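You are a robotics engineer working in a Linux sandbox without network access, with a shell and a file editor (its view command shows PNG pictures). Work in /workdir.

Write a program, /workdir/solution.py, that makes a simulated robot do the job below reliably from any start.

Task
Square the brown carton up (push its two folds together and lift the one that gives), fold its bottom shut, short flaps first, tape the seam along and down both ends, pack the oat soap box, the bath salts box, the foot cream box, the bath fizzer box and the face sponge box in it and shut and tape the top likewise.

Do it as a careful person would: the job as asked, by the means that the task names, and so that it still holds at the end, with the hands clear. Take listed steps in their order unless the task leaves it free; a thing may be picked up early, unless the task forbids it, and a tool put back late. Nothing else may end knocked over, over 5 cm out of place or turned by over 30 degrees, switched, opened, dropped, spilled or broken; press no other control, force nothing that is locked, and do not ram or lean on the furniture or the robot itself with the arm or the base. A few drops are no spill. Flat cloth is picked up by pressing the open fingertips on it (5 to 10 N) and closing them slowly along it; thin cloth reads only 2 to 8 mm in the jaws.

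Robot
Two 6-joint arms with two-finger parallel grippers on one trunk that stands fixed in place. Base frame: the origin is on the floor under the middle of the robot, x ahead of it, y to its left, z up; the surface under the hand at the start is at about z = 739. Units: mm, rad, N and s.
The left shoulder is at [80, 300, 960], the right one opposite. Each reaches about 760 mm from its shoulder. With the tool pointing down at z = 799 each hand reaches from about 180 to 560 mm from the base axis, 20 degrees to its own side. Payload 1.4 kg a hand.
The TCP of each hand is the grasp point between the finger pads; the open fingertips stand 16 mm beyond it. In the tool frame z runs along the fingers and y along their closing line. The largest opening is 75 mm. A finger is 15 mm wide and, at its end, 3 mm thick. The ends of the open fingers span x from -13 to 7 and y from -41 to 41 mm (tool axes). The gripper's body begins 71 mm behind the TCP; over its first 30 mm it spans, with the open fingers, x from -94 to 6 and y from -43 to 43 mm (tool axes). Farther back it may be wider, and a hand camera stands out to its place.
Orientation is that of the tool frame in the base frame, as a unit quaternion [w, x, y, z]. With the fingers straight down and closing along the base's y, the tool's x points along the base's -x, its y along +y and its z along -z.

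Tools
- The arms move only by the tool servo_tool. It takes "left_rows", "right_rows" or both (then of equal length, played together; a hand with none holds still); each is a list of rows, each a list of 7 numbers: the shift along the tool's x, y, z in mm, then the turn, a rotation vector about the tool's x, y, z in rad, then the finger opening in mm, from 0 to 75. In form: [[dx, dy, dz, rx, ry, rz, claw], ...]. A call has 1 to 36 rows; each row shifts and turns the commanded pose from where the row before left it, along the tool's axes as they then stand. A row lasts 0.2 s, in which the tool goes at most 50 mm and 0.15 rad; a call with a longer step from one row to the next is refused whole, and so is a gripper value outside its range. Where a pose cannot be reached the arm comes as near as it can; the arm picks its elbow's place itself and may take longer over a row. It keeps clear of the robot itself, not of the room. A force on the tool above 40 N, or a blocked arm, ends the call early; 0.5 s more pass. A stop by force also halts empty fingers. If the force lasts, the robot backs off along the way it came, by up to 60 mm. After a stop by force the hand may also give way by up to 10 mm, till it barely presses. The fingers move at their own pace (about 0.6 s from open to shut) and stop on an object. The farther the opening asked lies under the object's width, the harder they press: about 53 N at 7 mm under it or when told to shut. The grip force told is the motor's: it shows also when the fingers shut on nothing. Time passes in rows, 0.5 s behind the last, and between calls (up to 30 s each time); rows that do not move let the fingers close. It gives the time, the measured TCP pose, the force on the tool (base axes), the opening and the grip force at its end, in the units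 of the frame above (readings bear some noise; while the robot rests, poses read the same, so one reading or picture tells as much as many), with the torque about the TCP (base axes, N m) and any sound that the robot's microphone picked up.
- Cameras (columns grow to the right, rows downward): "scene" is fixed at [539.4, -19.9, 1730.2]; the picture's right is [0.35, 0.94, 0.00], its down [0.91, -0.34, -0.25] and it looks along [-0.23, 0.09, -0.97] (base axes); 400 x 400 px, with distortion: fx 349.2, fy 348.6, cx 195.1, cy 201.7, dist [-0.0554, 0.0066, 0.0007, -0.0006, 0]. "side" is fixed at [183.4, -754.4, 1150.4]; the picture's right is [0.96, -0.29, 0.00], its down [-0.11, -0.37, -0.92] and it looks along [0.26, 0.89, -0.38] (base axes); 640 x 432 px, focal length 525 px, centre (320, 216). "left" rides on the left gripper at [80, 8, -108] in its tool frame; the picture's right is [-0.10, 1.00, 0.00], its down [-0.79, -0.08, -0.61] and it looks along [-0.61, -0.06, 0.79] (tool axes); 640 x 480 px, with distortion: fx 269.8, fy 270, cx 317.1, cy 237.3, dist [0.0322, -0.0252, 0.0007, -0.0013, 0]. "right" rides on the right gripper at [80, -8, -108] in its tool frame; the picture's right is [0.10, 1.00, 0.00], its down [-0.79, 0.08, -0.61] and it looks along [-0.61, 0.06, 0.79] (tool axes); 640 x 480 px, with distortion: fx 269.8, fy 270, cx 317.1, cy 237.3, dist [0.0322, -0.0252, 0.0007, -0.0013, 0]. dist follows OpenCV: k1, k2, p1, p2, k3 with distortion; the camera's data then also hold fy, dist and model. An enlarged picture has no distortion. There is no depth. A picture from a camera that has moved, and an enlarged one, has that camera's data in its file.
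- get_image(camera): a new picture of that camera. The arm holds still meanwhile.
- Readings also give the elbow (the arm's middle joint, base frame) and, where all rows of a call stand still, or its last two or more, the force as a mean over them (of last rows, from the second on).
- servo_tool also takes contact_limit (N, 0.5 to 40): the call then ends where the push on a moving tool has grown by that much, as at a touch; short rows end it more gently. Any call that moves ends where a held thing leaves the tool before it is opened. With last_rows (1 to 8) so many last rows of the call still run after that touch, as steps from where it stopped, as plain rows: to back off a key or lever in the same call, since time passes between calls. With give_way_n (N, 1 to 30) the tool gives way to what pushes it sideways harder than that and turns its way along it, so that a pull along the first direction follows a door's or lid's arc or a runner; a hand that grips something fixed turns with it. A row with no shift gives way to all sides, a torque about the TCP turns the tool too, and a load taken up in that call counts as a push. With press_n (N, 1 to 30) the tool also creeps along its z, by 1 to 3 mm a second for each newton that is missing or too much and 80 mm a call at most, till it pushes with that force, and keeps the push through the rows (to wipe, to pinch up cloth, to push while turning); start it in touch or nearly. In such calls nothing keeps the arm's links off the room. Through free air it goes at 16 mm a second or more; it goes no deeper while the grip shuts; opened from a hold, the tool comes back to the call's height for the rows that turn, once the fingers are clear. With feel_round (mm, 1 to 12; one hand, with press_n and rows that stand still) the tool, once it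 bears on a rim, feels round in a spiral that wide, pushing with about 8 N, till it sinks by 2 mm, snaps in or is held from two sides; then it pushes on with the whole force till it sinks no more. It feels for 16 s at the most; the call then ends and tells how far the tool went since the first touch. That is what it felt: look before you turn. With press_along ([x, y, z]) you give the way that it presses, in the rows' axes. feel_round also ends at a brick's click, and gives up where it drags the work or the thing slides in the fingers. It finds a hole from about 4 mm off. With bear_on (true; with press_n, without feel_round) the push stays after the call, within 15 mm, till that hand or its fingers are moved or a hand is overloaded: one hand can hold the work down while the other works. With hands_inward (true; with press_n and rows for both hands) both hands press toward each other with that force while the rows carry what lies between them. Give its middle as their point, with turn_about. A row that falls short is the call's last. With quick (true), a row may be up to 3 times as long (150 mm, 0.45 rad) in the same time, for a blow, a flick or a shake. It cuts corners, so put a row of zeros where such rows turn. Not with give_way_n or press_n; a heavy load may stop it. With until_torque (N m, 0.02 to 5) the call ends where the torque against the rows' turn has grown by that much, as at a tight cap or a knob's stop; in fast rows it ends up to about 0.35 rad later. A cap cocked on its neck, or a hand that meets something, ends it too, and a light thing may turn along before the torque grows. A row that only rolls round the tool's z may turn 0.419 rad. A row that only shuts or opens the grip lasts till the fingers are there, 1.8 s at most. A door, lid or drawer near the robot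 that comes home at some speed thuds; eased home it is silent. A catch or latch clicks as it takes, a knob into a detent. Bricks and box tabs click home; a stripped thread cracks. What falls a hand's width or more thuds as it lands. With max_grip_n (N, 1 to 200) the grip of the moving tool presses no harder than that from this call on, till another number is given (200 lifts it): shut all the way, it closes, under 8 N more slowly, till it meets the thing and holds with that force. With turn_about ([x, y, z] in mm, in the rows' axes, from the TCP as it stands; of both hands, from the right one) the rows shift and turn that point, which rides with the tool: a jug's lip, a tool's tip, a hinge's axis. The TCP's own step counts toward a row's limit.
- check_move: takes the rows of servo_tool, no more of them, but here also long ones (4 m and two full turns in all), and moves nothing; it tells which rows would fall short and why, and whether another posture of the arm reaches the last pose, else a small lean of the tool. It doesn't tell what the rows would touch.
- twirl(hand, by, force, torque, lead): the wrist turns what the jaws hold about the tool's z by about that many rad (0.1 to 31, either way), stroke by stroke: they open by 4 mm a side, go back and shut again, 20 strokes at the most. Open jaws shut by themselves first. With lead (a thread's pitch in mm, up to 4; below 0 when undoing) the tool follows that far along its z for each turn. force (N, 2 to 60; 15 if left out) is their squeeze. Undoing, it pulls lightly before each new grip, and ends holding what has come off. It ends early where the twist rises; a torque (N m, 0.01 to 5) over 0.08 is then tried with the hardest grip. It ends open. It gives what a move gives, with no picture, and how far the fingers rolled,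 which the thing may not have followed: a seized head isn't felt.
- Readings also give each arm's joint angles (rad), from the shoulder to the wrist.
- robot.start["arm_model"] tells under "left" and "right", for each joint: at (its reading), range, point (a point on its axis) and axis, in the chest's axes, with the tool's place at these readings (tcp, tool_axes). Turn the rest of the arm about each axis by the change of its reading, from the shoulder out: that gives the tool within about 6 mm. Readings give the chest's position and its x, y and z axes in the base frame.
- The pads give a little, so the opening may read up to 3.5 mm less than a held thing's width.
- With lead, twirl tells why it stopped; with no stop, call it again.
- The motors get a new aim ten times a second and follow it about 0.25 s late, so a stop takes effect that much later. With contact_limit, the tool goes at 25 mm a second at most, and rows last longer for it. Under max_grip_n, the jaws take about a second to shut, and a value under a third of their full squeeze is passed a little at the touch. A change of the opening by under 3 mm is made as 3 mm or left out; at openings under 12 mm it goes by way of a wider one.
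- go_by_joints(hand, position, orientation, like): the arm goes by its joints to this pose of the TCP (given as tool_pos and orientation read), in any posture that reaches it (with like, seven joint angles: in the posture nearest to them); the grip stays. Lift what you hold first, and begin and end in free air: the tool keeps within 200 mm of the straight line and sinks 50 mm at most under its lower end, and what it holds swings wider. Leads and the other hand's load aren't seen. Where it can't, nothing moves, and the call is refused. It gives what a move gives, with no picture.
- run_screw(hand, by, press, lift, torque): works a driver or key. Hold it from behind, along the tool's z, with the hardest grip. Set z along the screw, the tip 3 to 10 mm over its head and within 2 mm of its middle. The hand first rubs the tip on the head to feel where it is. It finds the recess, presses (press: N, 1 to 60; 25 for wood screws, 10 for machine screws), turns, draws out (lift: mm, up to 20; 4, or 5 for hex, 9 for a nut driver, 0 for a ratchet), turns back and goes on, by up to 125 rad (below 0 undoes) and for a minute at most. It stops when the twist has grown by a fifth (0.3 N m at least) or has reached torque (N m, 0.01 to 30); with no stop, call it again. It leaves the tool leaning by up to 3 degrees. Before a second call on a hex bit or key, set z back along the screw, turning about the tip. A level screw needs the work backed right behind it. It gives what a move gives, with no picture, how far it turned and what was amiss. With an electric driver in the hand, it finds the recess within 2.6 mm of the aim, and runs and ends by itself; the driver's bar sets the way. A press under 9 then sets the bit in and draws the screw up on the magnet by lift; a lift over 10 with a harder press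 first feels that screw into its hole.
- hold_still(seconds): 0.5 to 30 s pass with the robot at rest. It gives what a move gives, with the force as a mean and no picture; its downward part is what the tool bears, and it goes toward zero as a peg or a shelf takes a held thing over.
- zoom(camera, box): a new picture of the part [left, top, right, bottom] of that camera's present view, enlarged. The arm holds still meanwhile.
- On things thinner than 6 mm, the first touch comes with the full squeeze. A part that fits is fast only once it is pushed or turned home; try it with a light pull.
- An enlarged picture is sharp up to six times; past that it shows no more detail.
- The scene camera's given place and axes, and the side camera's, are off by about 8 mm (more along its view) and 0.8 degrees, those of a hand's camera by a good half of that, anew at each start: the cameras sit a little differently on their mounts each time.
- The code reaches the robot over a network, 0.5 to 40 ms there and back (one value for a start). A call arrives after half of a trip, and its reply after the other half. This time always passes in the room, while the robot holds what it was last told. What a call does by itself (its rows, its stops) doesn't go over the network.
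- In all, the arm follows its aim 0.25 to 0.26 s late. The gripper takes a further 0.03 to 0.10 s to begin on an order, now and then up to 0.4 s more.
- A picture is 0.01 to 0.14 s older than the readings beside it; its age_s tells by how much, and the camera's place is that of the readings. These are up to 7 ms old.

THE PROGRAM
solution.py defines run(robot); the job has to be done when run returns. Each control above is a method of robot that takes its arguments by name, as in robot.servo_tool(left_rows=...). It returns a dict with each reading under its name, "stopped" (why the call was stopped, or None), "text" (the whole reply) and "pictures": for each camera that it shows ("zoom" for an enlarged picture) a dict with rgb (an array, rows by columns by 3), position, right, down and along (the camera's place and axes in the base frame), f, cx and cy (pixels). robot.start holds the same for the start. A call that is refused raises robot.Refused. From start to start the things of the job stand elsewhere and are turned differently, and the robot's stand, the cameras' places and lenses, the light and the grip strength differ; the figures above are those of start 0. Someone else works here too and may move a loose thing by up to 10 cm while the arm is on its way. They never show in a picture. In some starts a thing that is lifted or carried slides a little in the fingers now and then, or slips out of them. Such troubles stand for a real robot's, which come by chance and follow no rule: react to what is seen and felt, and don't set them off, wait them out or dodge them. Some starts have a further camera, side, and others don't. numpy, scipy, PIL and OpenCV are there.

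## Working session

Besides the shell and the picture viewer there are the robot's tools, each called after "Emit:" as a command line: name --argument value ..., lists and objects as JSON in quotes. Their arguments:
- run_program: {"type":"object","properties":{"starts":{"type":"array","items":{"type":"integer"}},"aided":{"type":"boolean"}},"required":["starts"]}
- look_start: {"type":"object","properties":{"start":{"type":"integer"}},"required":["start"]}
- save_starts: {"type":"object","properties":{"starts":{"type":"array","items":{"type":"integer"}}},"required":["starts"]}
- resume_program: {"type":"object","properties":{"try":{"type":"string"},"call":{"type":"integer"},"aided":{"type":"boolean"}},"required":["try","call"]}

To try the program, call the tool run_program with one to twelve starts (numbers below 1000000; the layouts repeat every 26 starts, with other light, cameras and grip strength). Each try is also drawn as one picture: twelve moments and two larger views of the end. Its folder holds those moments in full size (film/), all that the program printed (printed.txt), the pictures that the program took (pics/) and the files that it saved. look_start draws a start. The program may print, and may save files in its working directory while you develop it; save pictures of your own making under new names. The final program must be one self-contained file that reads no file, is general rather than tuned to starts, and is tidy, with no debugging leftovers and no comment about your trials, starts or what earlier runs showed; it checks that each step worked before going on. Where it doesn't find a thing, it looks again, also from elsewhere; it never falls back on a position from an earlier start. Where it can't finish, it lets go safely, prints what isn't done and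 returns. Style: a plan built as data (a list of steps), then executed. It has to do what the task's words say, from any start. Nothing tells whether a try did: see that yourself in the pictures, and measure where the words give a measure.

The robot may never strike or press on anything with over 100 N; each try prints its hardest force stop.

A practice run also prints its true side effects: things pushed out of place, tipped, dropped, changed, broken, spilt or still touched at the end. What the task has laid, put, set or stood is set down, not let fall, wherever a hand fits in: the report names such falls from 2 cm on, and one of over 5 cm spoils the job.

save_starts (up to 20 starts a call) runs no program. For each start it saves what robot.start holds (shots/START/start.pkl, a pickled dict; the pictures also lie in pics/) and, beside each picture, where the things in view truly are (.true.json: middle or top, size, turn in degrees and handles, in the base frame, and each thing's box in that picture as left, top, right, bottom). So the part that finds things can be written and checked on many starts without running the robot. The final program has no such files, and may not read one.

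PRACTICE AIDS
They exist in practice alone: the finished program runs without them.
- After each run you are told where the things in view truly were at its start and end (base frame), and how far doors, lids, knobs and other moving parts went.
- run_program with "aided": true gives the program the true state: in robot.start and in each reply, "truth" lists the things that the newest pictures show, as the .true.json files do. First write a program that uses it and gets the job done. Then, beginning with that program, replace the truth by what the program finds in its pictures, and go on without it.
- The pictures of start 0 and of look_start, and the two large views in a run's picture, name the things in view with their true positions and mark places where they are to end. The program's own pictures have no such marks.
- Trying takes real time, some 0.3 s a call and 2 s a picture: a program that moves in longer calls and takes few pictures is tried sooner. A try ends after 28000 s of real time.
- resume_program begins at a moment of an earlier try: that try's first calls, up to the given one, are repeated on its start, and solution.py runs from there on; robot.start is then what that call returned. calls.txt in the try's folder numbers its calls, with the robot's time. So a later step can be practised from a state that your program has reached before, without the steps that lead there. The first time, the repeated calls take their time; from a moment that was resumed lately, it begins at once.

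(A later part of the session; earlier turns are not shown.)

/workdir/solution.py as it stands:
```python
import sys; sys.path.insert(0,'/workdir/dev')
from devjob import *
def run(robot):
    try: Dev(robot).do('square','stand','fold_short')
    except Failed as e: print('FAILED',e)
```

```bash
cd /workdir && ls && wc -l src/*.py dev/*.py && cat go.sh && cat dev/devjob.py
```

```text
__pycache__
cal
dev
go.sh
last.sh
old
pics
runs
shots
solution.py
src
start0
tools.py
v
   202 src/a_geometry.py
   251 src/b_motion.py
   230 src/c_vision.py
   278 src/d_find.py
   185 src/e_paths.py
   390 src/f_job.py
   118 dev/acts.py
     9 dev/cal1.py
    35 dev/cal2.py
    29 dev/cal3.py
     9 dev/cal4.py
    19 dev/cal5.py
    40 dev/cal6.py
    50 dev/cal7.py
    10 dev/cal8.py
    15 dev/cal9.py
    12 dev/calall.py
    16 dev/cam.py
    66 dev/dbg.py
    36 dev/design.py
    35 dev/devjob.py
    43 dev/dry.py
    32 dev/dry2.py
    55 dev/dry3.py
    12 dev/f1.py
    30 dev/f2.py
    25 dev/f3.py
    23 dev/f4.py
    18 dev/f5.py
     9 dev/f6.py
    13 dev/gun.py
    59 dev/kin.py
   165 dev/lib.py
     5 dev/pic.py
    31 dev/s1.py
    10 dev/s2.py
    13 dev/tab1.py
  2578 total
cat > /workdir/solution.py <<F
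import sys; sys.path.insert(0,'/workdir/dev')
from devjob import *
def run(robot):
    try: Dev(robot).do($1)
    except Failed as e: print('FAILED',e)
F
import sys; sys.path.insert(0,'/workdir/dev')
from dbg import *
from f_job import *
def short(o):
    if isinstance(o,(tuple,list)): return '('+' '.join(short(x) for x in o)+')'
    if isinstance(o,np.ndarray): return str(o[:,2].round(1)) if o.ndim==2 else str(o.round())
    return '%.3g'%o if isinstance(o,float) else str(o)
class Dev(Job):
    def __init__(s,robot):
        spy=Spy(robot); old=spy.saved()
        if old: s.__dict__.update(old); s.rig.robot=spy; s.rig.reading=spy.start
        else:
            Job.__init__(s,spy); s.rig.cams={c:dict(p,rgb=np.zeros(np.shape(p['rgb'])[:2]+(1,),np.uint8)) for c,p in spy.start['pictures'].items() if c=='side'}
        def keep():
            s.rig.reading={k:v for k,v in s.rig.reading.items() if k!='pictures'}; return s.__dict__
        spy.keep=keep; s.t0=time.time()
        if DRY: robot.rig=s.rig; robot.job=s
    def note(s,what,ease=None,option=None,views=None,**k):
        if ease is not None or option is not None: print(' ',what,'' if ease is None else '%.2f'%ease,short(option),'cpu%d'%(time.time()-s.t0) if DRY else '',flush=True)
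        if DRY: return
        if 'snap' in k: snap(s.rig,'#%d %s'%(s.rig.robot.n,what),[h for h,a in s.rig.arms.items() if a.aim.grip<70],k['snap'])
        if views:
            with open('views.pkl','ab') as f: pickle.dump((what,views,s.rig.robot.T,s.carton,s.height,s.rig.blocks,{h:s.rig.pose(h) for h in SIDE}),f)
    def see_carton(s,views=None):
        views=views or s.eyes.watch(s.carton.pose.p)
        if DRY: return
        s.note('carton',views=views); st(s.rig,'seen',[])
        c=true_carton(s.rig.robot.T,1 if s.carton.below else -1)
        if abs(c.skew)>12: raise Failed('dev: not square')
        s.expect(c._replace(pose=c.pose+vec(2,0,1),flaps=tuple(b if np.isnan(a) else a for a,b in zip(c.flaps,s.carton.flaps))))
    def do(s,*names):
        for n in names:
            n,*a=n if isinstance(n,tuple) else (n,)
            s.rig.wait(.5); print('== %s %s (clock %.1f)'%(n,short(a) if a else '',s.rig.reading['clock']),flush=True); s.rig.robot.save(True); getattr(s,n)(*a)
        s.rig.wait(.5); s.rig.robot.save(True)
```

```bash
cd /workdir && cat src/a_geometry.py src/b_motion.py
```

```text
import functools
import itertools
import math
from collections import namedtuple

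import cv2
import numpy as np
from scipy import ndimage, optimize
from scipy.spatial.transform import Rotation

# ---------------------------------------------------------------- geometry

EX, EY, UP = np.eye(3)
ZERO = np.zeros(3)
SIDE = {"left": 1, "right": -1}
OTHER = {"left": "right", "right": "left"}


class Failed(Exception):
    """A step did not reach its goal."""


def vec(*parts):
    return np.array(parts, float)


def norm(v):
    return np.sqrt(np.square(v).sum(-1))


def unit(v):
    v = np.asarray(v, float)
    return v / norm(v)[..., None]


def cos(degrees):
    return np.cos(np.radians(degrees))


def sin(degrees):
    return np.sin(np.radians(degrees))


def heading(v):
    return np.degrees(np.arctan2(v[1], v[0]))


def wrap(degrees, period=360):
    return (degrees + period / 2) % period - period / 2


def turn(axis, degrees):
    return cv2.Rodrigues(unit(axis) * math.radians(degrees))[0]


def turn_vector(R):
    return Rotation.from_matrix(R).as_rotvec()


def axes(z, x):
    """The frame with this z whose x lies nearest to the given one."""
    z = unit(z)
    x = unit(x - z * np.dot(x, z))
    y = z[1] * x[2] - z[2] * x[1], z[2] * x[0] - z[0] * x[2], z[0] * x[1] - z[1] * x[0]
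    return np.array([x, y, z]).T


class Pose:
    def __init__(self, p=ZERO, R=np.eye(3)):
        self.p, self.R = np.array(p, float), R

    def __matmul__(self, other):
        if isinstance(other, Pose):
            return Pose(self.p + self.R @ other.p, self.R @ other.R)
        return self.p + np.asarray(other, float) @ self.R.T

    def __add__(self, shift):
        return Pose(self.p + shift, self.R)

    def inverse(self):
        return Pose(-self.R.T @ self.p, self.R.T)

    def toward(self, other, share):
        step = Rotation.from_rotvec(turn_vector(self.R.T @ other.R) * share)
        return Pose(self.p + (other.p - self.p) * share, self.R @ step.as_matrix())

    def back(self, distance):
        return self + -distance * self.R[:, 2]


Block = namedtuple("Block", "pose half")


def block_gap(balls, block):
    """Least distance from balls (..., n, 4) to a block."""
    d = np.abs((balls[..., :3] - block.pose.p) @ block.pose.R) - block.half
    return (norm(np.maximum(d, 0)) + np.minimum(d.max(-1), 0) - balls[..., 3]).min(-1)


def ball_gap(a, b):
    p, q = a[..., :3], b[..., :3]
    square = (p * p).sum(-1)[..., None] + (q * q).sum(-1)[..., None, :]
    square = square - 2 * p @ np.swapaxes(q, -1, -2)
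    return (np.sqrt(np.abs(square)) - a[..., None, 3] - b[..., None, :, 3]).min((-1, -2))


# ---------------------------------------------------------------- arm model

SHOULDER = vec(60, 300, 960)
UPPER_ARM, FOREARM, WRIST_LINK, ELBOW_BEND = 264, 252.2, 74, 0.24
WRIST_TO_TCP = vec(44, 0, 166.3)
TIP = vec(0, 0, 16)
FINGERTIP_BALLS = 6
JOINT_LOW = vec(-2.58, -1.535, 0.035, -1.535, 0.035, -2.059)
JOINT_HIGH = vec(3.02, 2.059, 3.054, 1.535, 3.106, 2.059)
JOINT_STIFFNESS = vec(80, 80, 80, 10, 10, 10) * 1000
ROBOT_BLOCKS = [Block(Pose((60, 0, 862)), vec(120, 415, 31)),
                Block(Pose((0, 0, 1300)), vec(45, 45, 420))]


def forward(hand, q):
    """Tool places, tool axes and link points for joint angles (..., 6)."""
    q = np.asarray(q, float)[..., None]
    s = -SIDE[hand]
    ahead = np.cos(q[..., 0, :]) * EX + s * np.sin(q[..., 0, :]) * EY
    across = np.cos(q[..., 0, :]) * EY - s * np.sin(q[..., 0, :]) * EX

    def along(angle):
        return ahead * np.cos(angle) + UP * np.sin(angle)

    a1 = np.pi / 2 - q[..., 1, :]
    a2 = a1 - q[..., 2, :] + ELBOW_BEND
    a3 = a2 - q[..., 3, :] - ELBOW_BEND
    shoulder = SHOULDER * (1, -s, 1) + 20 * ahead
    elbow = shoulder + UPPER_ARM * along(a1)
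    pitch = elbow + FOREARM * along(a2)
    link, out = along(a3), along(a3 + np.pi / 2)
    wrist = pitch + WRIST_LINK * link
    yaw, roll = q[..., 4, :] - np.pi / 2, q[..., 5, :]
    z = link * np.cos(yaw) - s * across * np.sin(yaw)
    side = across * np.cos(yaw) + s * link * np.sin(yaw)
    x = -out * np.cos(roll) + s * side * np.sin(roll)
    y = side * np.cos(roll) + s * out * np.sin(roll)
    R = np.stack([x, y, z], -1)
    return wrist + R @ WRIST_TO_TCP, R, (shoulder, elbow, pitch, wrist, along(a2 + np.pi / 2), out)


def tool_pose(hand, q):
    return Pose(*forward(hand, q)[:2])


def joints(hand, pose):
    """Joint angles for a tool pose, and a margin to the stretched and the folded arm."""
    s = -SIDE[hand]
    vx, vy, vz = (pose.p - pose.R @ WRIST_TO_TCP - SHOULDER * (1, -s, 1)).tolist()
    swing, radius = math.atan2(vy, vx), math.hypot(vx, vy)
    ahead, across, up = (turn(UP, -math.degrees(swing)) @ pose.R).tolist()
    a3 = math.atan2(up[2], ahead[2])
    a3 -= 2 * math.pi * (a3 > 2)
    out = [u * math.cos(a3) - a * math.sin(a3) for a, u in zip(ahead, up)]
    far, high = radius - 20 - WRIST_LINK * math.cos(a3), vz - WRIST_LINK * math.sin(a3)
    span = math.hypot(far, high)
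    bend = math.acos(min(1, (span ** 2 - UPPER_ARM ** 2 - FOREARM ** 2) / (2 * UPPER_ARM * FOREARM))
                     if span > 20 else -1)
    a1 = math.atan2(high, far) + math.atan2(FOREARM * math.sin(bend),
                                            UPPER_ARM + FOREARM * math.cos(bend))
    q = vec(s * swing, math.pi / 2 - a1, bend + ELBOW_BEND, a1 - bend - a3 - ELBOW_BEND,
            math.atan2(math.hypot(ahead[2], up[2]), s * across[2]), math.atan2(s * out[1], -out[0]))
    return q, min(512 - span, radius - 90) / 150


def joint_torque(hand, q, point, force):
    """Joint torques (N mm) that put out a force at a point given in the tool frame."""
    p, R, _ = forward(hand, q + 1e-5 * np.eye(7, 6, -1))
    places = p + R @ point
    return (places[1:] - places[0]) @ force / 1e-5


@functools.lru_cache(maxsize=64)
def hand_balls(hand, grip):
    """Balls (x, y, z, radius) that fill the gripper, from its tips on, and its camera."""
    finger = [(0, 14, 2), (0, 6, 3), (-3, -4, 4), (-2, -15, 5), (-14, -15, 5), (-2, -30, 7),
              (-18, -30, 7), (-30, -32, 6), (-3, -46, 9), (-25, -46, 9), (-48, -48, 8),
              (-5, -62, 11), (-30, -62, 11), (-55, -62, 10), (-80, -63, 9)]
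    balls = [(x, s * (grip / 2 + r), z, r) for x, z, r in finger for s in (-1, 1)]
    balls += [(-44, 0, z, 31) for z in (-100, -125, -150, -175)] + [(-85, 0, -105, 14)]
    balls += [(x, y, -84, 14) for x in (-82, -57, -32, -6) for y in (-30, 0, 30)]
    balls += [(x, SIDE[hand] * x / 10, 0.12 * x - 122, 7) for x in (0, 15, 30, 45, 60)]
    return np.array(balls + [(86, 8 * SIDE[hand], -116, 16)], float)


def arm_balls(hand, q, carried):
    """Balls of the whole arm at joint angles (n, 6), with those that the tool carries."""
    p, R, (shoulder, elbow, pitch, wrist, over, out) = forward(hand, q)
    links = [(shoulder + (elbow - shoulder) * t, 40) for t in np.linspace(0.3, 1, 5)]
    links += [(elbow + (pitch - elbow) * t + 55 * (1 - t) * over, 36) for t in np.linspace(0, 1, 8)]
    links += [(wrist + 45 * out, 30), (wrist + 68 * out, 31),
              (pitch + (wrist - pitch) / 3 + 25 * out, 28)]
    centres = np.concatenate([p[:, None] + carried[:, :3] @ np.swapaxes(R, 1, 2),
                              np.stack([c for c, _ in links], 1)], 1)
    radii = np.concatenate([carried[:, 3], [r for _, r in links]])
    return np.dstack([centres, np.broadcast_to(radii, centres.shape[:2])])
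from a_geometry import *

# ---------------------------------------------------------------- motion

Aim = namedtuple("Aim", "pose grip force near", defaults=(None, ZERO, ()))
Aim.__doc__ = """A tool pose, the finger opening, the force to put on the work there,
and the blocks that nothing but the fingertips may touch."""
Load = namedtuple("Load", "balls weight centre contact")
NO_LOAD = Load(np.zeros((0, 4)), 0, ZERO, TIP)
DOWN = axes(-UP, -EX)
TURNS = [turn(UP, way) @ turn(EY, -lean) @ turn(UP, roll - way) @ DOWN
         for lean in range(0, 76, 15)
         for way in np.linspace(0, 360, max(1, round(22 * sin(lean))), endpoint=False)
         for roll in range(0, 360, 30)]
PARKED = vec(0.1, -0.7, 2.1, 1.15, 1.57, 0)


def tip_at(point, R):
    return Pose(point - R @ TIP, R)


class Arm:
    """One arm. Its poses are true ones; its joint angles and its command are the motors'."""

    def __init__(self, hand):
        self.hand = hand
        self.base, self.offsets = Pose(), np.zeros(6)
        self.aim = self.command = None
        self.load = NO_LOAD

    def pose_at(self, q):
        return self.base @ tool_pose(self.hand, q + self.offsets)

    def solve(self, pose):
        """Joint angles for a pose, and how far (rad) they are from any limit."""
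        q, margin = joints(self.hand, self.base.inverse() @ pose)
        q -= self.offsets
        return q, min(margin, *(q - JOINT_LOW).tolist(), *(JOINT_HIGH - q).tolist())

    def joints(self):
        return self.solve(self.aim.pose)[0]

    def yielding(self, aim):
        """The joint angles under whose command the soft joints come to rest at the aim."""
        q = self.solve(aim.pose)[0]
        torque = joint_torque(self.hand, q + self.offsets, self.load.contact, aim.force)
        torque += joint_torque(self.hand, q + self.offsets, self.load.centre, UP * self.load.weight)
        return np.clip(q + torque / JOINT_STIFFNESS, JOINT_LOW, JOINT_HIGH)

    def balls(self, q, grip=None):
        grip = self.aim.grip if grip is None else grip
        carried = np.vstack([hand_balls(self.hand, grip), self.load.balls])
        balls = arm_balls(self.hand, np.atleast_2d(q) + self.offsets, carried)
        balls[..., :3] = self.base @ balls[..., :3]
        return balls


class Rig:
    """The robot, its last readings and the blocks that its arms keep clear of."""

    def __init__(self, robot):
        self.robot = robot
        self.reading = robot.start
        self.arms = {h: Arm(h) for h in SIDE}
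        self.blocks = {}
        self.random = np.random.default_rng(0)
        self.take_stock()

    def take_stock(self):
        """Take the measured poses for the commanded ones."""
        for h, arm in self.arms.items():
            arm.command = self.read_pose(h)
            arm.aim = Aim(self.pose(h), 0 if arm.load.weight else min(75, max(0, self.width(h))))

    def read_pose(self, hand):
        w, x, y, z = self.reading[hand + "_orientation"]
        return Pose(self.reading[hand + "_tool_pos"], Rotation.from_quat([x, y, z, w]).as_matrix())

    def angles(self, hand):
        return joints(hand, self.read_pose(hand))[0]

    def pose(self, hand):
        return self.arms[hand].pose_at(self.angles(hand))

    def width(self, hand):
        return self.reading[hand + "_width"]

    def force(self, hand):
        return vec(*self.reading.get(hand + "_mean force", self.reading[hand + "_force"]))

    def wait(self, seconds):
        self.reading = self.robot.hold_still(seconds=seconds)

    def move(self, paths, speed=25, rest=0):
        """Lead the hands through lists of aims, together, at so many mm a row."""
        paths = {h: [p] if isinstance(p, Aim) else p for h, p in paths.items()}
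        tracks = {h: [self.arms[h].aim] for h in paths}
        for i in range(max(map(len, paths.values()))):
            legs, count = {}, 1
            for h, path in paths.items():
                a, b = tracks[h][-1], path[min(i, len(path) - 1)]
                legs[h] = a, b
                contact = self.arms[h].load.contact
                count = max(count, norm(b.pose.p - a.pose.p) / speed, norm(b.force - a.force) / 4,
                            norm(b.pose @ contact - a.pose @ contact) / speed,
                            norm(turn_vector(a.pose.R.T @ b.pose.R)) / min(0.13, speed / 150))
            count = int(np.ceil(count - 1e-6))
            for h, (a, b) in legs.items():
                pivot = Pose(self.arms[h].load.contact)
                tracks[h] += [Aim((a.pose @ pivot).toward(b.pose @ pivot, t) @ pivot.inverse(),
                                  a.grip if b.grip is None else b.grip,
                                  a.force + (b.force - a.force) * t)
                              for t in np.arange(1, count + 1) / count]
        steps = [{h: track[k] for h, track in tracks.items()}
                 for k in range(1, len(tracks[next(iter(tracks))]))]
        self.play(steps + steps[-1:] * rest)

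    def play(self, steps):
        rows = {h: [] for h in steps[0]}
        for step in steps:
            commands = {h: tool_pose(h, self.arms[h].yielding(aim)) for h, aim in step.items()}
            jumps = [self.arms[h].command.inverse() @ c for h, c in commands.items()]
            count = 1 + int(max(max(norm(j.p) / 49, norm(turn_vector(j.R)) / 0.147) for j in jumps))
            for h, aim in step.items():
                arm = self.arms[h]
                first = arm.command
                for t in np.arange(1, count + 1) / count:
                    command = first.toward(commands[h], t)
                    row = arm.command.inverse() @ command
                    rows[h].append([float(v) for v in (*row.p, *turn_vector(row.R), aim.grip)])
                    arm.command, arm.aim = command, aim
        for k in range(0, len(next(iter(rows.values()))), 36):
            self.reading = self.robot.servo_tool(**{h + "_rows": r[k:k + 36] for h, r in rows.items()})
            if self.reading["stopped"]:
                self.take_stock()
                raise Failed("a move was stopped: %s" % self.reading["stopped"])

    def shift(self, hand, by, **options):
        aim = self.arms[hand].aim
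        self.move({hand: Aim(aim.pose + by, aim.grip)}, **options)

    def grip(self, hand, opening):
        self.move({hand: self.arms[hand].aim._replace(grip=opening)})

    def gaps(self, hand, q, grip=None, ignore=()):
        """Clearance (mm) of the arm at each of the joint angles."""
        balls = self.arms[hand].balls(q, grip)
        blocks = ROBOT_BLOCKS + [b for name, b in self.blocks.items() if name not in ignore]
        gaps = [block_gap(balls, block) for block in blocks]
        if "other arm" not in ignore:
            other = self.arms[OTHER[hand]]
            gaps.append(ball_gap(balls, other.balls(other.joints())) - 10)
        return np.min(gaps, 0)

    def ease(self, paths, ignore=(), beat=-np.inf):
        """How easily the paths can be followed; below zero they cannot."""
        score, angles = 1, {}
        for h, path in paths.items():
            angles[h] = []
            for aim in path:
                q, margin = self.arms[h].solve(aim.pose)
                score = min(score, margin - 0.05)
                if score <= beat:
                    return score
                angles[h].append(q)
        for h, path in paths.items():
            for aim, q in zip(path, angles[h]):
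                if aim.near and score > beat:
                    balls = self.arms[h].balls(q, aim.grip)[:, FINGERTIP_BALLS:]
                    score = min(score, *(block_gap(balls, block)[0] / 25 for block in aim.near))
        if score <= beat:
            return score
        grips = {h: max(a.grip or 0 for a in path) for h, path in paths.items()}
        if len(paths) == 2:
            ignore = (*ignore, "other arm")
            left, right = (self.arms[h].balls(angles[h], grips[h]) for h in SIDE)
            score = min(score, (ball_gap(left, right).min() - 10) / 60)
        for h in paths:
            score = min(score, self.gaps(h, angles[h], grips[h], ignore).min() / 60)
        return score

    def best(self, make, options, ignore=(), enough=np.inf, least=-np.inf):
        """The easiest of the paths that make(*option) gives: (ease, option, paths)."""
        best = (least, None, None)
        for option in options:
            paths = make(*option)
            score = self.ease(paths, ignore, best[0]) if paths else least
            if score > best[0]:
                best = (score, option, paths)
            if score >= enough:
                break
        return best

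    def choose(self, purpose, make, options, ignore=()):
        paths = self.best(make, options, ignore, least=-0.1)[2]
        if not paths:
            raise Failed("the arms have no room for " + purpose)
        return paths

    def route(self, hand, goal, grip, ignore):
        """Joint angles that lead from the arm's aim to the goal through free air."""
        first = self.arms[hand].joints()
        ends = np.array([first, goal])
        weight = vec(450, 450, 400, 250, 200, 130) + 150 * bool(self.arms[hand].load.weight > 3)
        end_gaps = self.gaps(hand, ends, grip, ignore)

        def free(a, b, room):
            q = np.linspace(a, b, int(norm((b - a) * weight) / 20) + 2)
            away = norm((q[:, None] - ends) * weight)
            needed = np.minimum(room, (end_gaps - 3 + 0.1 * away).min(1))
            return all((self.gaps(hand, q[k::3], grip, ignore) >= needed[k::3]).all()
                       for k in (1, 0, 2)[:len(q)])

        def length(way):
            return norm(np.diff(way, axis=0) * weight).sum()

        low, high = JOINT_LOW + vec(.2, .8, .5, .1, .25, .1), JOINT_HIGH - vec(.2, .2, .1, .1, .25, .1)
        for room, spread in ((35, 0.5), (25, 0.8), (15, 1.2), (8, 1.2)):
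            ways = [ends]
            for _ in range(300):
                size = spread * self.random.uniform(0.2, 1)
                common = self.random.normal(0, size, 6)
                shares = [(0.5,), (0.1, 0.9), (0, 1), (0.1,), (0.9,)][self.random.integers(5)]
                vias = [first + (goal - first) * t + common + self.random.normal(0, size / 3, 6)
                        for t in shares]
                ways.append(np.array([first, *np.clip(vias, low, high), goal]))
            for way in sorted(ways, key=length):
                if all(free(a, b, room) for a, b in zip(way, way[1:])):
                    return way
        raise Failed("no free way for the %s arm" % hand)

    def travel(self, hand, aim, ignore=(), speed=40):
        """Go to an aim round everything known."""
        grip = self.arms[hand].aim.grip if aim.grip is None else aim.grip
        way = self.route(hand, self.arms[hand].solve(aim.pose)[0], grip, ignore)
        path = []
        for a, b in zip(way, way[1:]):
            line = np.linspace(a, b, 9)
            p, R, _ = forward(hand, line)
            rows = max(norm(np.diff(p + R @ self.arms[hand].load.contact, axis=0)).max() / speed,
                       norm(np.diff(p, axis=0)).max() / speed,
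                       norm(turn_vector(np.swapaxes(R[:-1], 1, 2) @ R[1:])).max() / 0.125,
                       np.abs(b - a).max() / 8 / 0.2) * 8.4
            path += [Aim(self.arms[hand].pose_at(q), grip) for q in np.linspace(a, b, int(rows) + 2)[1:]]
            path.append(path[-1])
        self.move({hand: path}, speed)

    def park(self, *hands):
        for h in hands or SIDE:
            if norm(self.arms[h].joints() - PARKED) > 0.02:
                self.travel(h, Aim(self.arms[h].pose_at(PARKED)))
```

```bash
cd /workdir && cat src/e_paths.py
```

```text
from d_find import *

# ---------------------------------------------------------------- paths of the hands
# Each function gives {hand: [aims]}; the first aim of a path is clear of the work.


def tip_aim(frame, point, R, grip=0, force=ZERO, near=()):
    """An aim for the fingertips, with place, axes and force given in a frame."""
    return Aim(frame @ tip_at(vec(*point), R), grip, frame.R @ force, near)


def leaning(hand, point, lean):
    """Tool axes that point down and lean away from the hand's shoulder."""
    return turn(UP, heading(point - SHOULDER * (1, SIDE[hand], 1))) @ turn(EY, -lean) @ DOWN


def sliding(first, last, way, along, lean_left, lean_right):
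    """Move the flat carton between two fingertips at opposite edges."""
    paths = {}
    for (h, s), lean in zip(SIDE.items(), (lean_left, lean_right)):
        out = s * turn(UP, way) @ EX
        edge = out * (189, 129, 0) + turn(UP, way) @ EY * along - 4 * UP
        course = [(first, 20, 60, 0), (first, 12, 0, 0)]
        course += [(first.toward(last, t), 0, 0, 5) for t in np.linspace(0, 1, 5)]
        course += [(last, 12, 0, 0), (last, 20, 60, 0)]
        paths[h] = [Aim(tip_at(at @ (edge + gap * out + lift * UP), leaning(h, at @ edge, lean)),
                        0, -force * at.R @ out) for at, gap, lift, force in course]
    return paths


def squaring(flat, lean, ahead, along):
    """Down beside both folds, into them, up with the right one, and on till the carton is square."""
    table = flat @ Pose((-75, along, -7))
    paths = {}
    for h, s in SIDE.items():
        def aim(point, force=ZERO, ahead=ahead):
            return tip_aim(table, point, axes(vec(s * sin(lean), ahead, -cos(lean)), -EY), 0, force)

        fold, down = vec(75 - 188 * s, 0, 2), -UP * (h == "left")
        paths[h] = [aim(fold + (-12 * s, 0, 70)), aim(fold - 10 * s * EX, -2 * UP),
                    aim(fold, 4 * s * EX + 2 * down), aim(fold, 17 * s * EX + 3 * down)]
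        for angle, force in ((10, 17), (22, 17), (35, 17), (50, 11), (70, 8), (90, 7)):
            corner = vec(112 + 150 * cos(angle), 0, 4 + 150 * sin(angle))
            across = force * unit(corner + 110 * EX)
            paths[h].append(aim(fold, across[0] * EX + 2 * down) if h == "left"
                            else aim(corner, -across, ahead + angle / 400))
    return paths


def overbending(flat, square):
    """Press the raised corner on, far past square, so that the creases set."""
    def aim(angle, down, left, lift=0):
        shift = flat.R @ (150 * cos(angle), 0, 150 * sin(angle) - 150 + lift)
        return Aim(square.pose + shift, 0, -flat.R @ (left, 0, down))

    return {"right": [aim(92, 8, 3), aim(105, 10, 2.5), aim(120, 9, 2.5), aim(136, 8, 2.5),
                      *(aim(angle, 0, 0, 5) for angle in (135, 120, 105, 90)), aim(80, 0, 0, 45)]}


def flap_grasp(carton, side, bend, swing, flip):
    """The tool pose that holds a long flap by its faces."""
    flap = carton @ Pose((0, 77 * side, 51), turn(EX, side * bend))
    z = turn(EY, swing) @ -UP
    return flap @ Pose(62 * UP, axes(z, flip * np.cross(z, EY)))


def standing(first, last, foot, hand, swing, flip):
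    """Take the upper long flap of the lying carton and tip it up about its far foot edge."""
    def aim(pose, bend, grip):
        return Aim(flap_grasp(pose, -1, bend, swing, flip), grip)

    before = aim(first + -15 * UP, -22, 70)._replace(near=Carton(first + -15 * UP, (0, 0, 0, -22)).panels()[4:8])
    edge = Pose((0, 79, -foot))
    path = [Aim(before.pose + first.R @ (0, -17, 42), 70), before, aim(first, -22, 20), aim(first, -22, 0)]
    for t in np.linspace(0, 1, 7)[1:]:
        place = (first @ edge).toward(last @ edge, min(1, 1.5 * t)).p
        path.append(aim(Pose(place, first.toward(last, t).R) @ edge.inverse(), max(-22, 44 * t - 44), 0))
    return {hand: path + [Aim(path[-1].pose, 40), Aim(path[-1].pose.back(55), 40)]}


def carrying(first, last, lift, hand, side, swing, flip):
    """Move the standing carton by a long flap."""
    course = [flap_grasp(first.toward(last, t), side, 0, swing, flip) for t in np.linspace(0, 1, 5)]
    return {hand: [Aim(course[0].back(70), 60), Aim(course[0], 60, ZERO, Carton(first).panels()[6 - side:7 - side]),
                   Aim(course[0], 0),
                   *(Aim(pose + lift * UP, 0) for pose in course),
                   Aim(course[-1], 0), Aim(course[-1], 40), Aim(course[-1].back(70), 40)]}


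def short_folding(top, ahead):
    """The slanted backs of the fingers start both short flaps; the tips then press them far in."""
    paths = {}
    for h, s in SIDE.items():
        path = []
        for angle in (-10, 0, 15, 30, 45, 60, 80, 100, 120, 140):
            lean = np.interp(angle, (15, 75), (5, 36))
            R = axes(np.tan(np.radians([-s * lean, -np.interp(angle, (30, 100), (ahead, 0)), -45])), s * EX)
            hinge, back = vec(110 * s, 0, -4), R @ (-sin(42), 0, -cos(42))
            out, normal = vec(-s * sin(angle), 0, cos(angle)), vec(s * cos(angle), 0, sin(angle))
            point = hinge + np.interp(angle, (30, 60), (50, 55)) * out + 2 * normal
            if back @ normal < 0:
                point = hinge + 75 * out + 2 * normal - np.interp(angle, (0, 30), (36, 26)) * back
                normal = unit((s * back[2], 0, -s * back[0]))
            path.append(tip_aim(top, point + 4 * normal, R, 0, -normal * np.clip(angle / 5, 0, 6)))
        paths[h] = [Aim(path[0].pose + top.R @ (40 * s, 0, 25), 0)] + path
    return paths


def roof_slope(R):
    """The angle from upright of the shut fingers' side that faces -x."""
    corners = np.array([(x, y, -87) for x in (-78, 6) for y in (-18, 18)]) @ R.T
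    return np.degrees(np.arctan2(-corners[:, 0], corners[:, 2])).max()


ROOFS = [(R, roof_slope(R)) for R in TURNS if 52 < roof_slope(R) < 66]


def long_folding(carton, side, hand, roof):
    """Fold one long flap in under the sloping side of the fingers."""
    R, slope = roof
    hinge = carton.top @ level(0, 77 * side, 0, 90 * side)
    yields = 85 if carton.flaps[2 + side] > 30 else 0
    other = carton.top @ Pose((0, -77 * side, 0), turn(EX, -side * yields)) @ Pose(37 * UP)
    near = [Block(other, vec(112, 2, 38)), Block(carton.pose, vec(114, 79, 47))]
    path = []
    for angle in (0, 15, 35, 55, 70, 88):
        out, face = vec(-sin(angle), 0, cos(angle)), max(angle, slope)
        point, normal = 51 * out, vec(cos(face), 0, sin(face))
        if angle < slope:
            point = 75 * out + np.interp(angle, (0, 55), (36, 24)) * vec(sin(slope), 0, -cos(slope))
        force = -unit(normal + 0.2 * UP) * np.interp(angle, (0, 15, 70, 88), (0, 7, 7, 9))
        path.append(tip_aim(hinge, point + 5 * normal, R, 0, force, near if angle < 80 else ()))
    return {hand: [Aim(path[0].pose + 60 * UP, 0), *path, Aim(path[-1].pose + 100 * UP, 0)]}


def holding(top, lean, middle=0):
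    """One open finger on each long flap presses both shut."""
    R = axes(vec(-sin(lean), 0, -cos(lean)), EX)
    course = ((1, 100, 75, 0), (1, 66, 75, 0), (1, 45, 75, 3), (0.5, 25, 65, 8), (0, 4, 50, 17))
    return {"left": [tip_aim(top, (55, share * middle, z), R, grip, -force * UP)
                     for share, z, grip, force in course]}


GUN_BALLS = np.array([(0, 0, z, 13) for z in (-18, 0, 18)] + [(-12, 22, z, 10) for z in (-18, 18)]
                     + [(HUB[0] + 29 * cos(a), HUB[1] + 29 * sin(a), 0, 28) for a in range(0, 360, 45)]
                     + [(-45, 12, 0, 26)] + [(x, HANDLE[1], 0, 17) for x in range(-170, -290, -28)], float)


def gun_grasp(lean, flip):
    return Pose((-202 - 9 * flip, HANDLE[1], 0), axes(vec(sin(lean), 0, -cos(lean)), -flip * EX))


def gun_load(grasp):
    gun = grasp.inverse()
    return Load(np.column_stack([gun @ GUN_BALLS[:, :3], GUN_BALLS[:, 3]]), 5, gun @ (-125, 45, -3), gun.p)


def taping(top, grasp):
    """The roller runs up the right end, along the seam and down the left end."""
    def aim(point, normal, force, lean):
        gun = Pose(point + 12 * normal, axes(EY, vec(-sin(lean), 0, -cos(lean))))
        return Aim(top @ gun @ grasp, 0, -force * top.R @ normal)

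    first, last = vec(-114, 0, 3), vec(114, 0, 3)
    course = [(first - (30, 0, 62), -EX, 0, 5), (first - 62 * UP, -EX, 2, 5), (first, -EX, 2, 5),
              (first, unit(UP - EX), 3, 5), (first, UP, 4, 5), (first + 50 * EX, UP, 5, 5),
              (first + 105 * EX, UP, 5, 5), (last - 60 * EX, UP, 5, 30), (last, UP, 4, 56),
              (last, unit(UP + EX), 1, 58), (last, EX, 0.7, 58), (last - 62 * UP, EX, 1.5, 58)]
    return {"right": [aim(*step) for step in course]}


def tipping(first, last, lean, ahead):
    """Two fingertips on the end walls carry the upturned carton over its far foot edge onto its side."""
    edge, paths = Pose((0, -79, -126)), {}
    for h, s in SIDE.items():
        def aim(t, gap, force, down=0, lift=0):
            upright = (first @ edge).toward(last @ edge @ Pose(ZERO, turn(EX, -90)), min(1, 3 * t))
            point = (Pose(ZERO, turn(EX, 90 * t)) @ edge.inverse()) @ (s * (116 + gap), 43, 33)
            R = axes(vec(-s * sin(lean), -ahead, -cos(lean)), EY)
            return tip_aim(upright, point + lift * UP, R, 0, vec(-s * force, 0, -down))

        paths[h] = [aim(0, 40, 0, 0, 20), aim(0, 8, 0)]
        paths[h] += [aim(t, 0, 6, np.interp(t, (0.25, 0.4), (-0.4, 0.5))) for t in np.linspace(0, 1, 10)]
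        paths[h] += [aim(1, 8, 0), aim(1, 40, 0, 0, 20)]
    return paths
```

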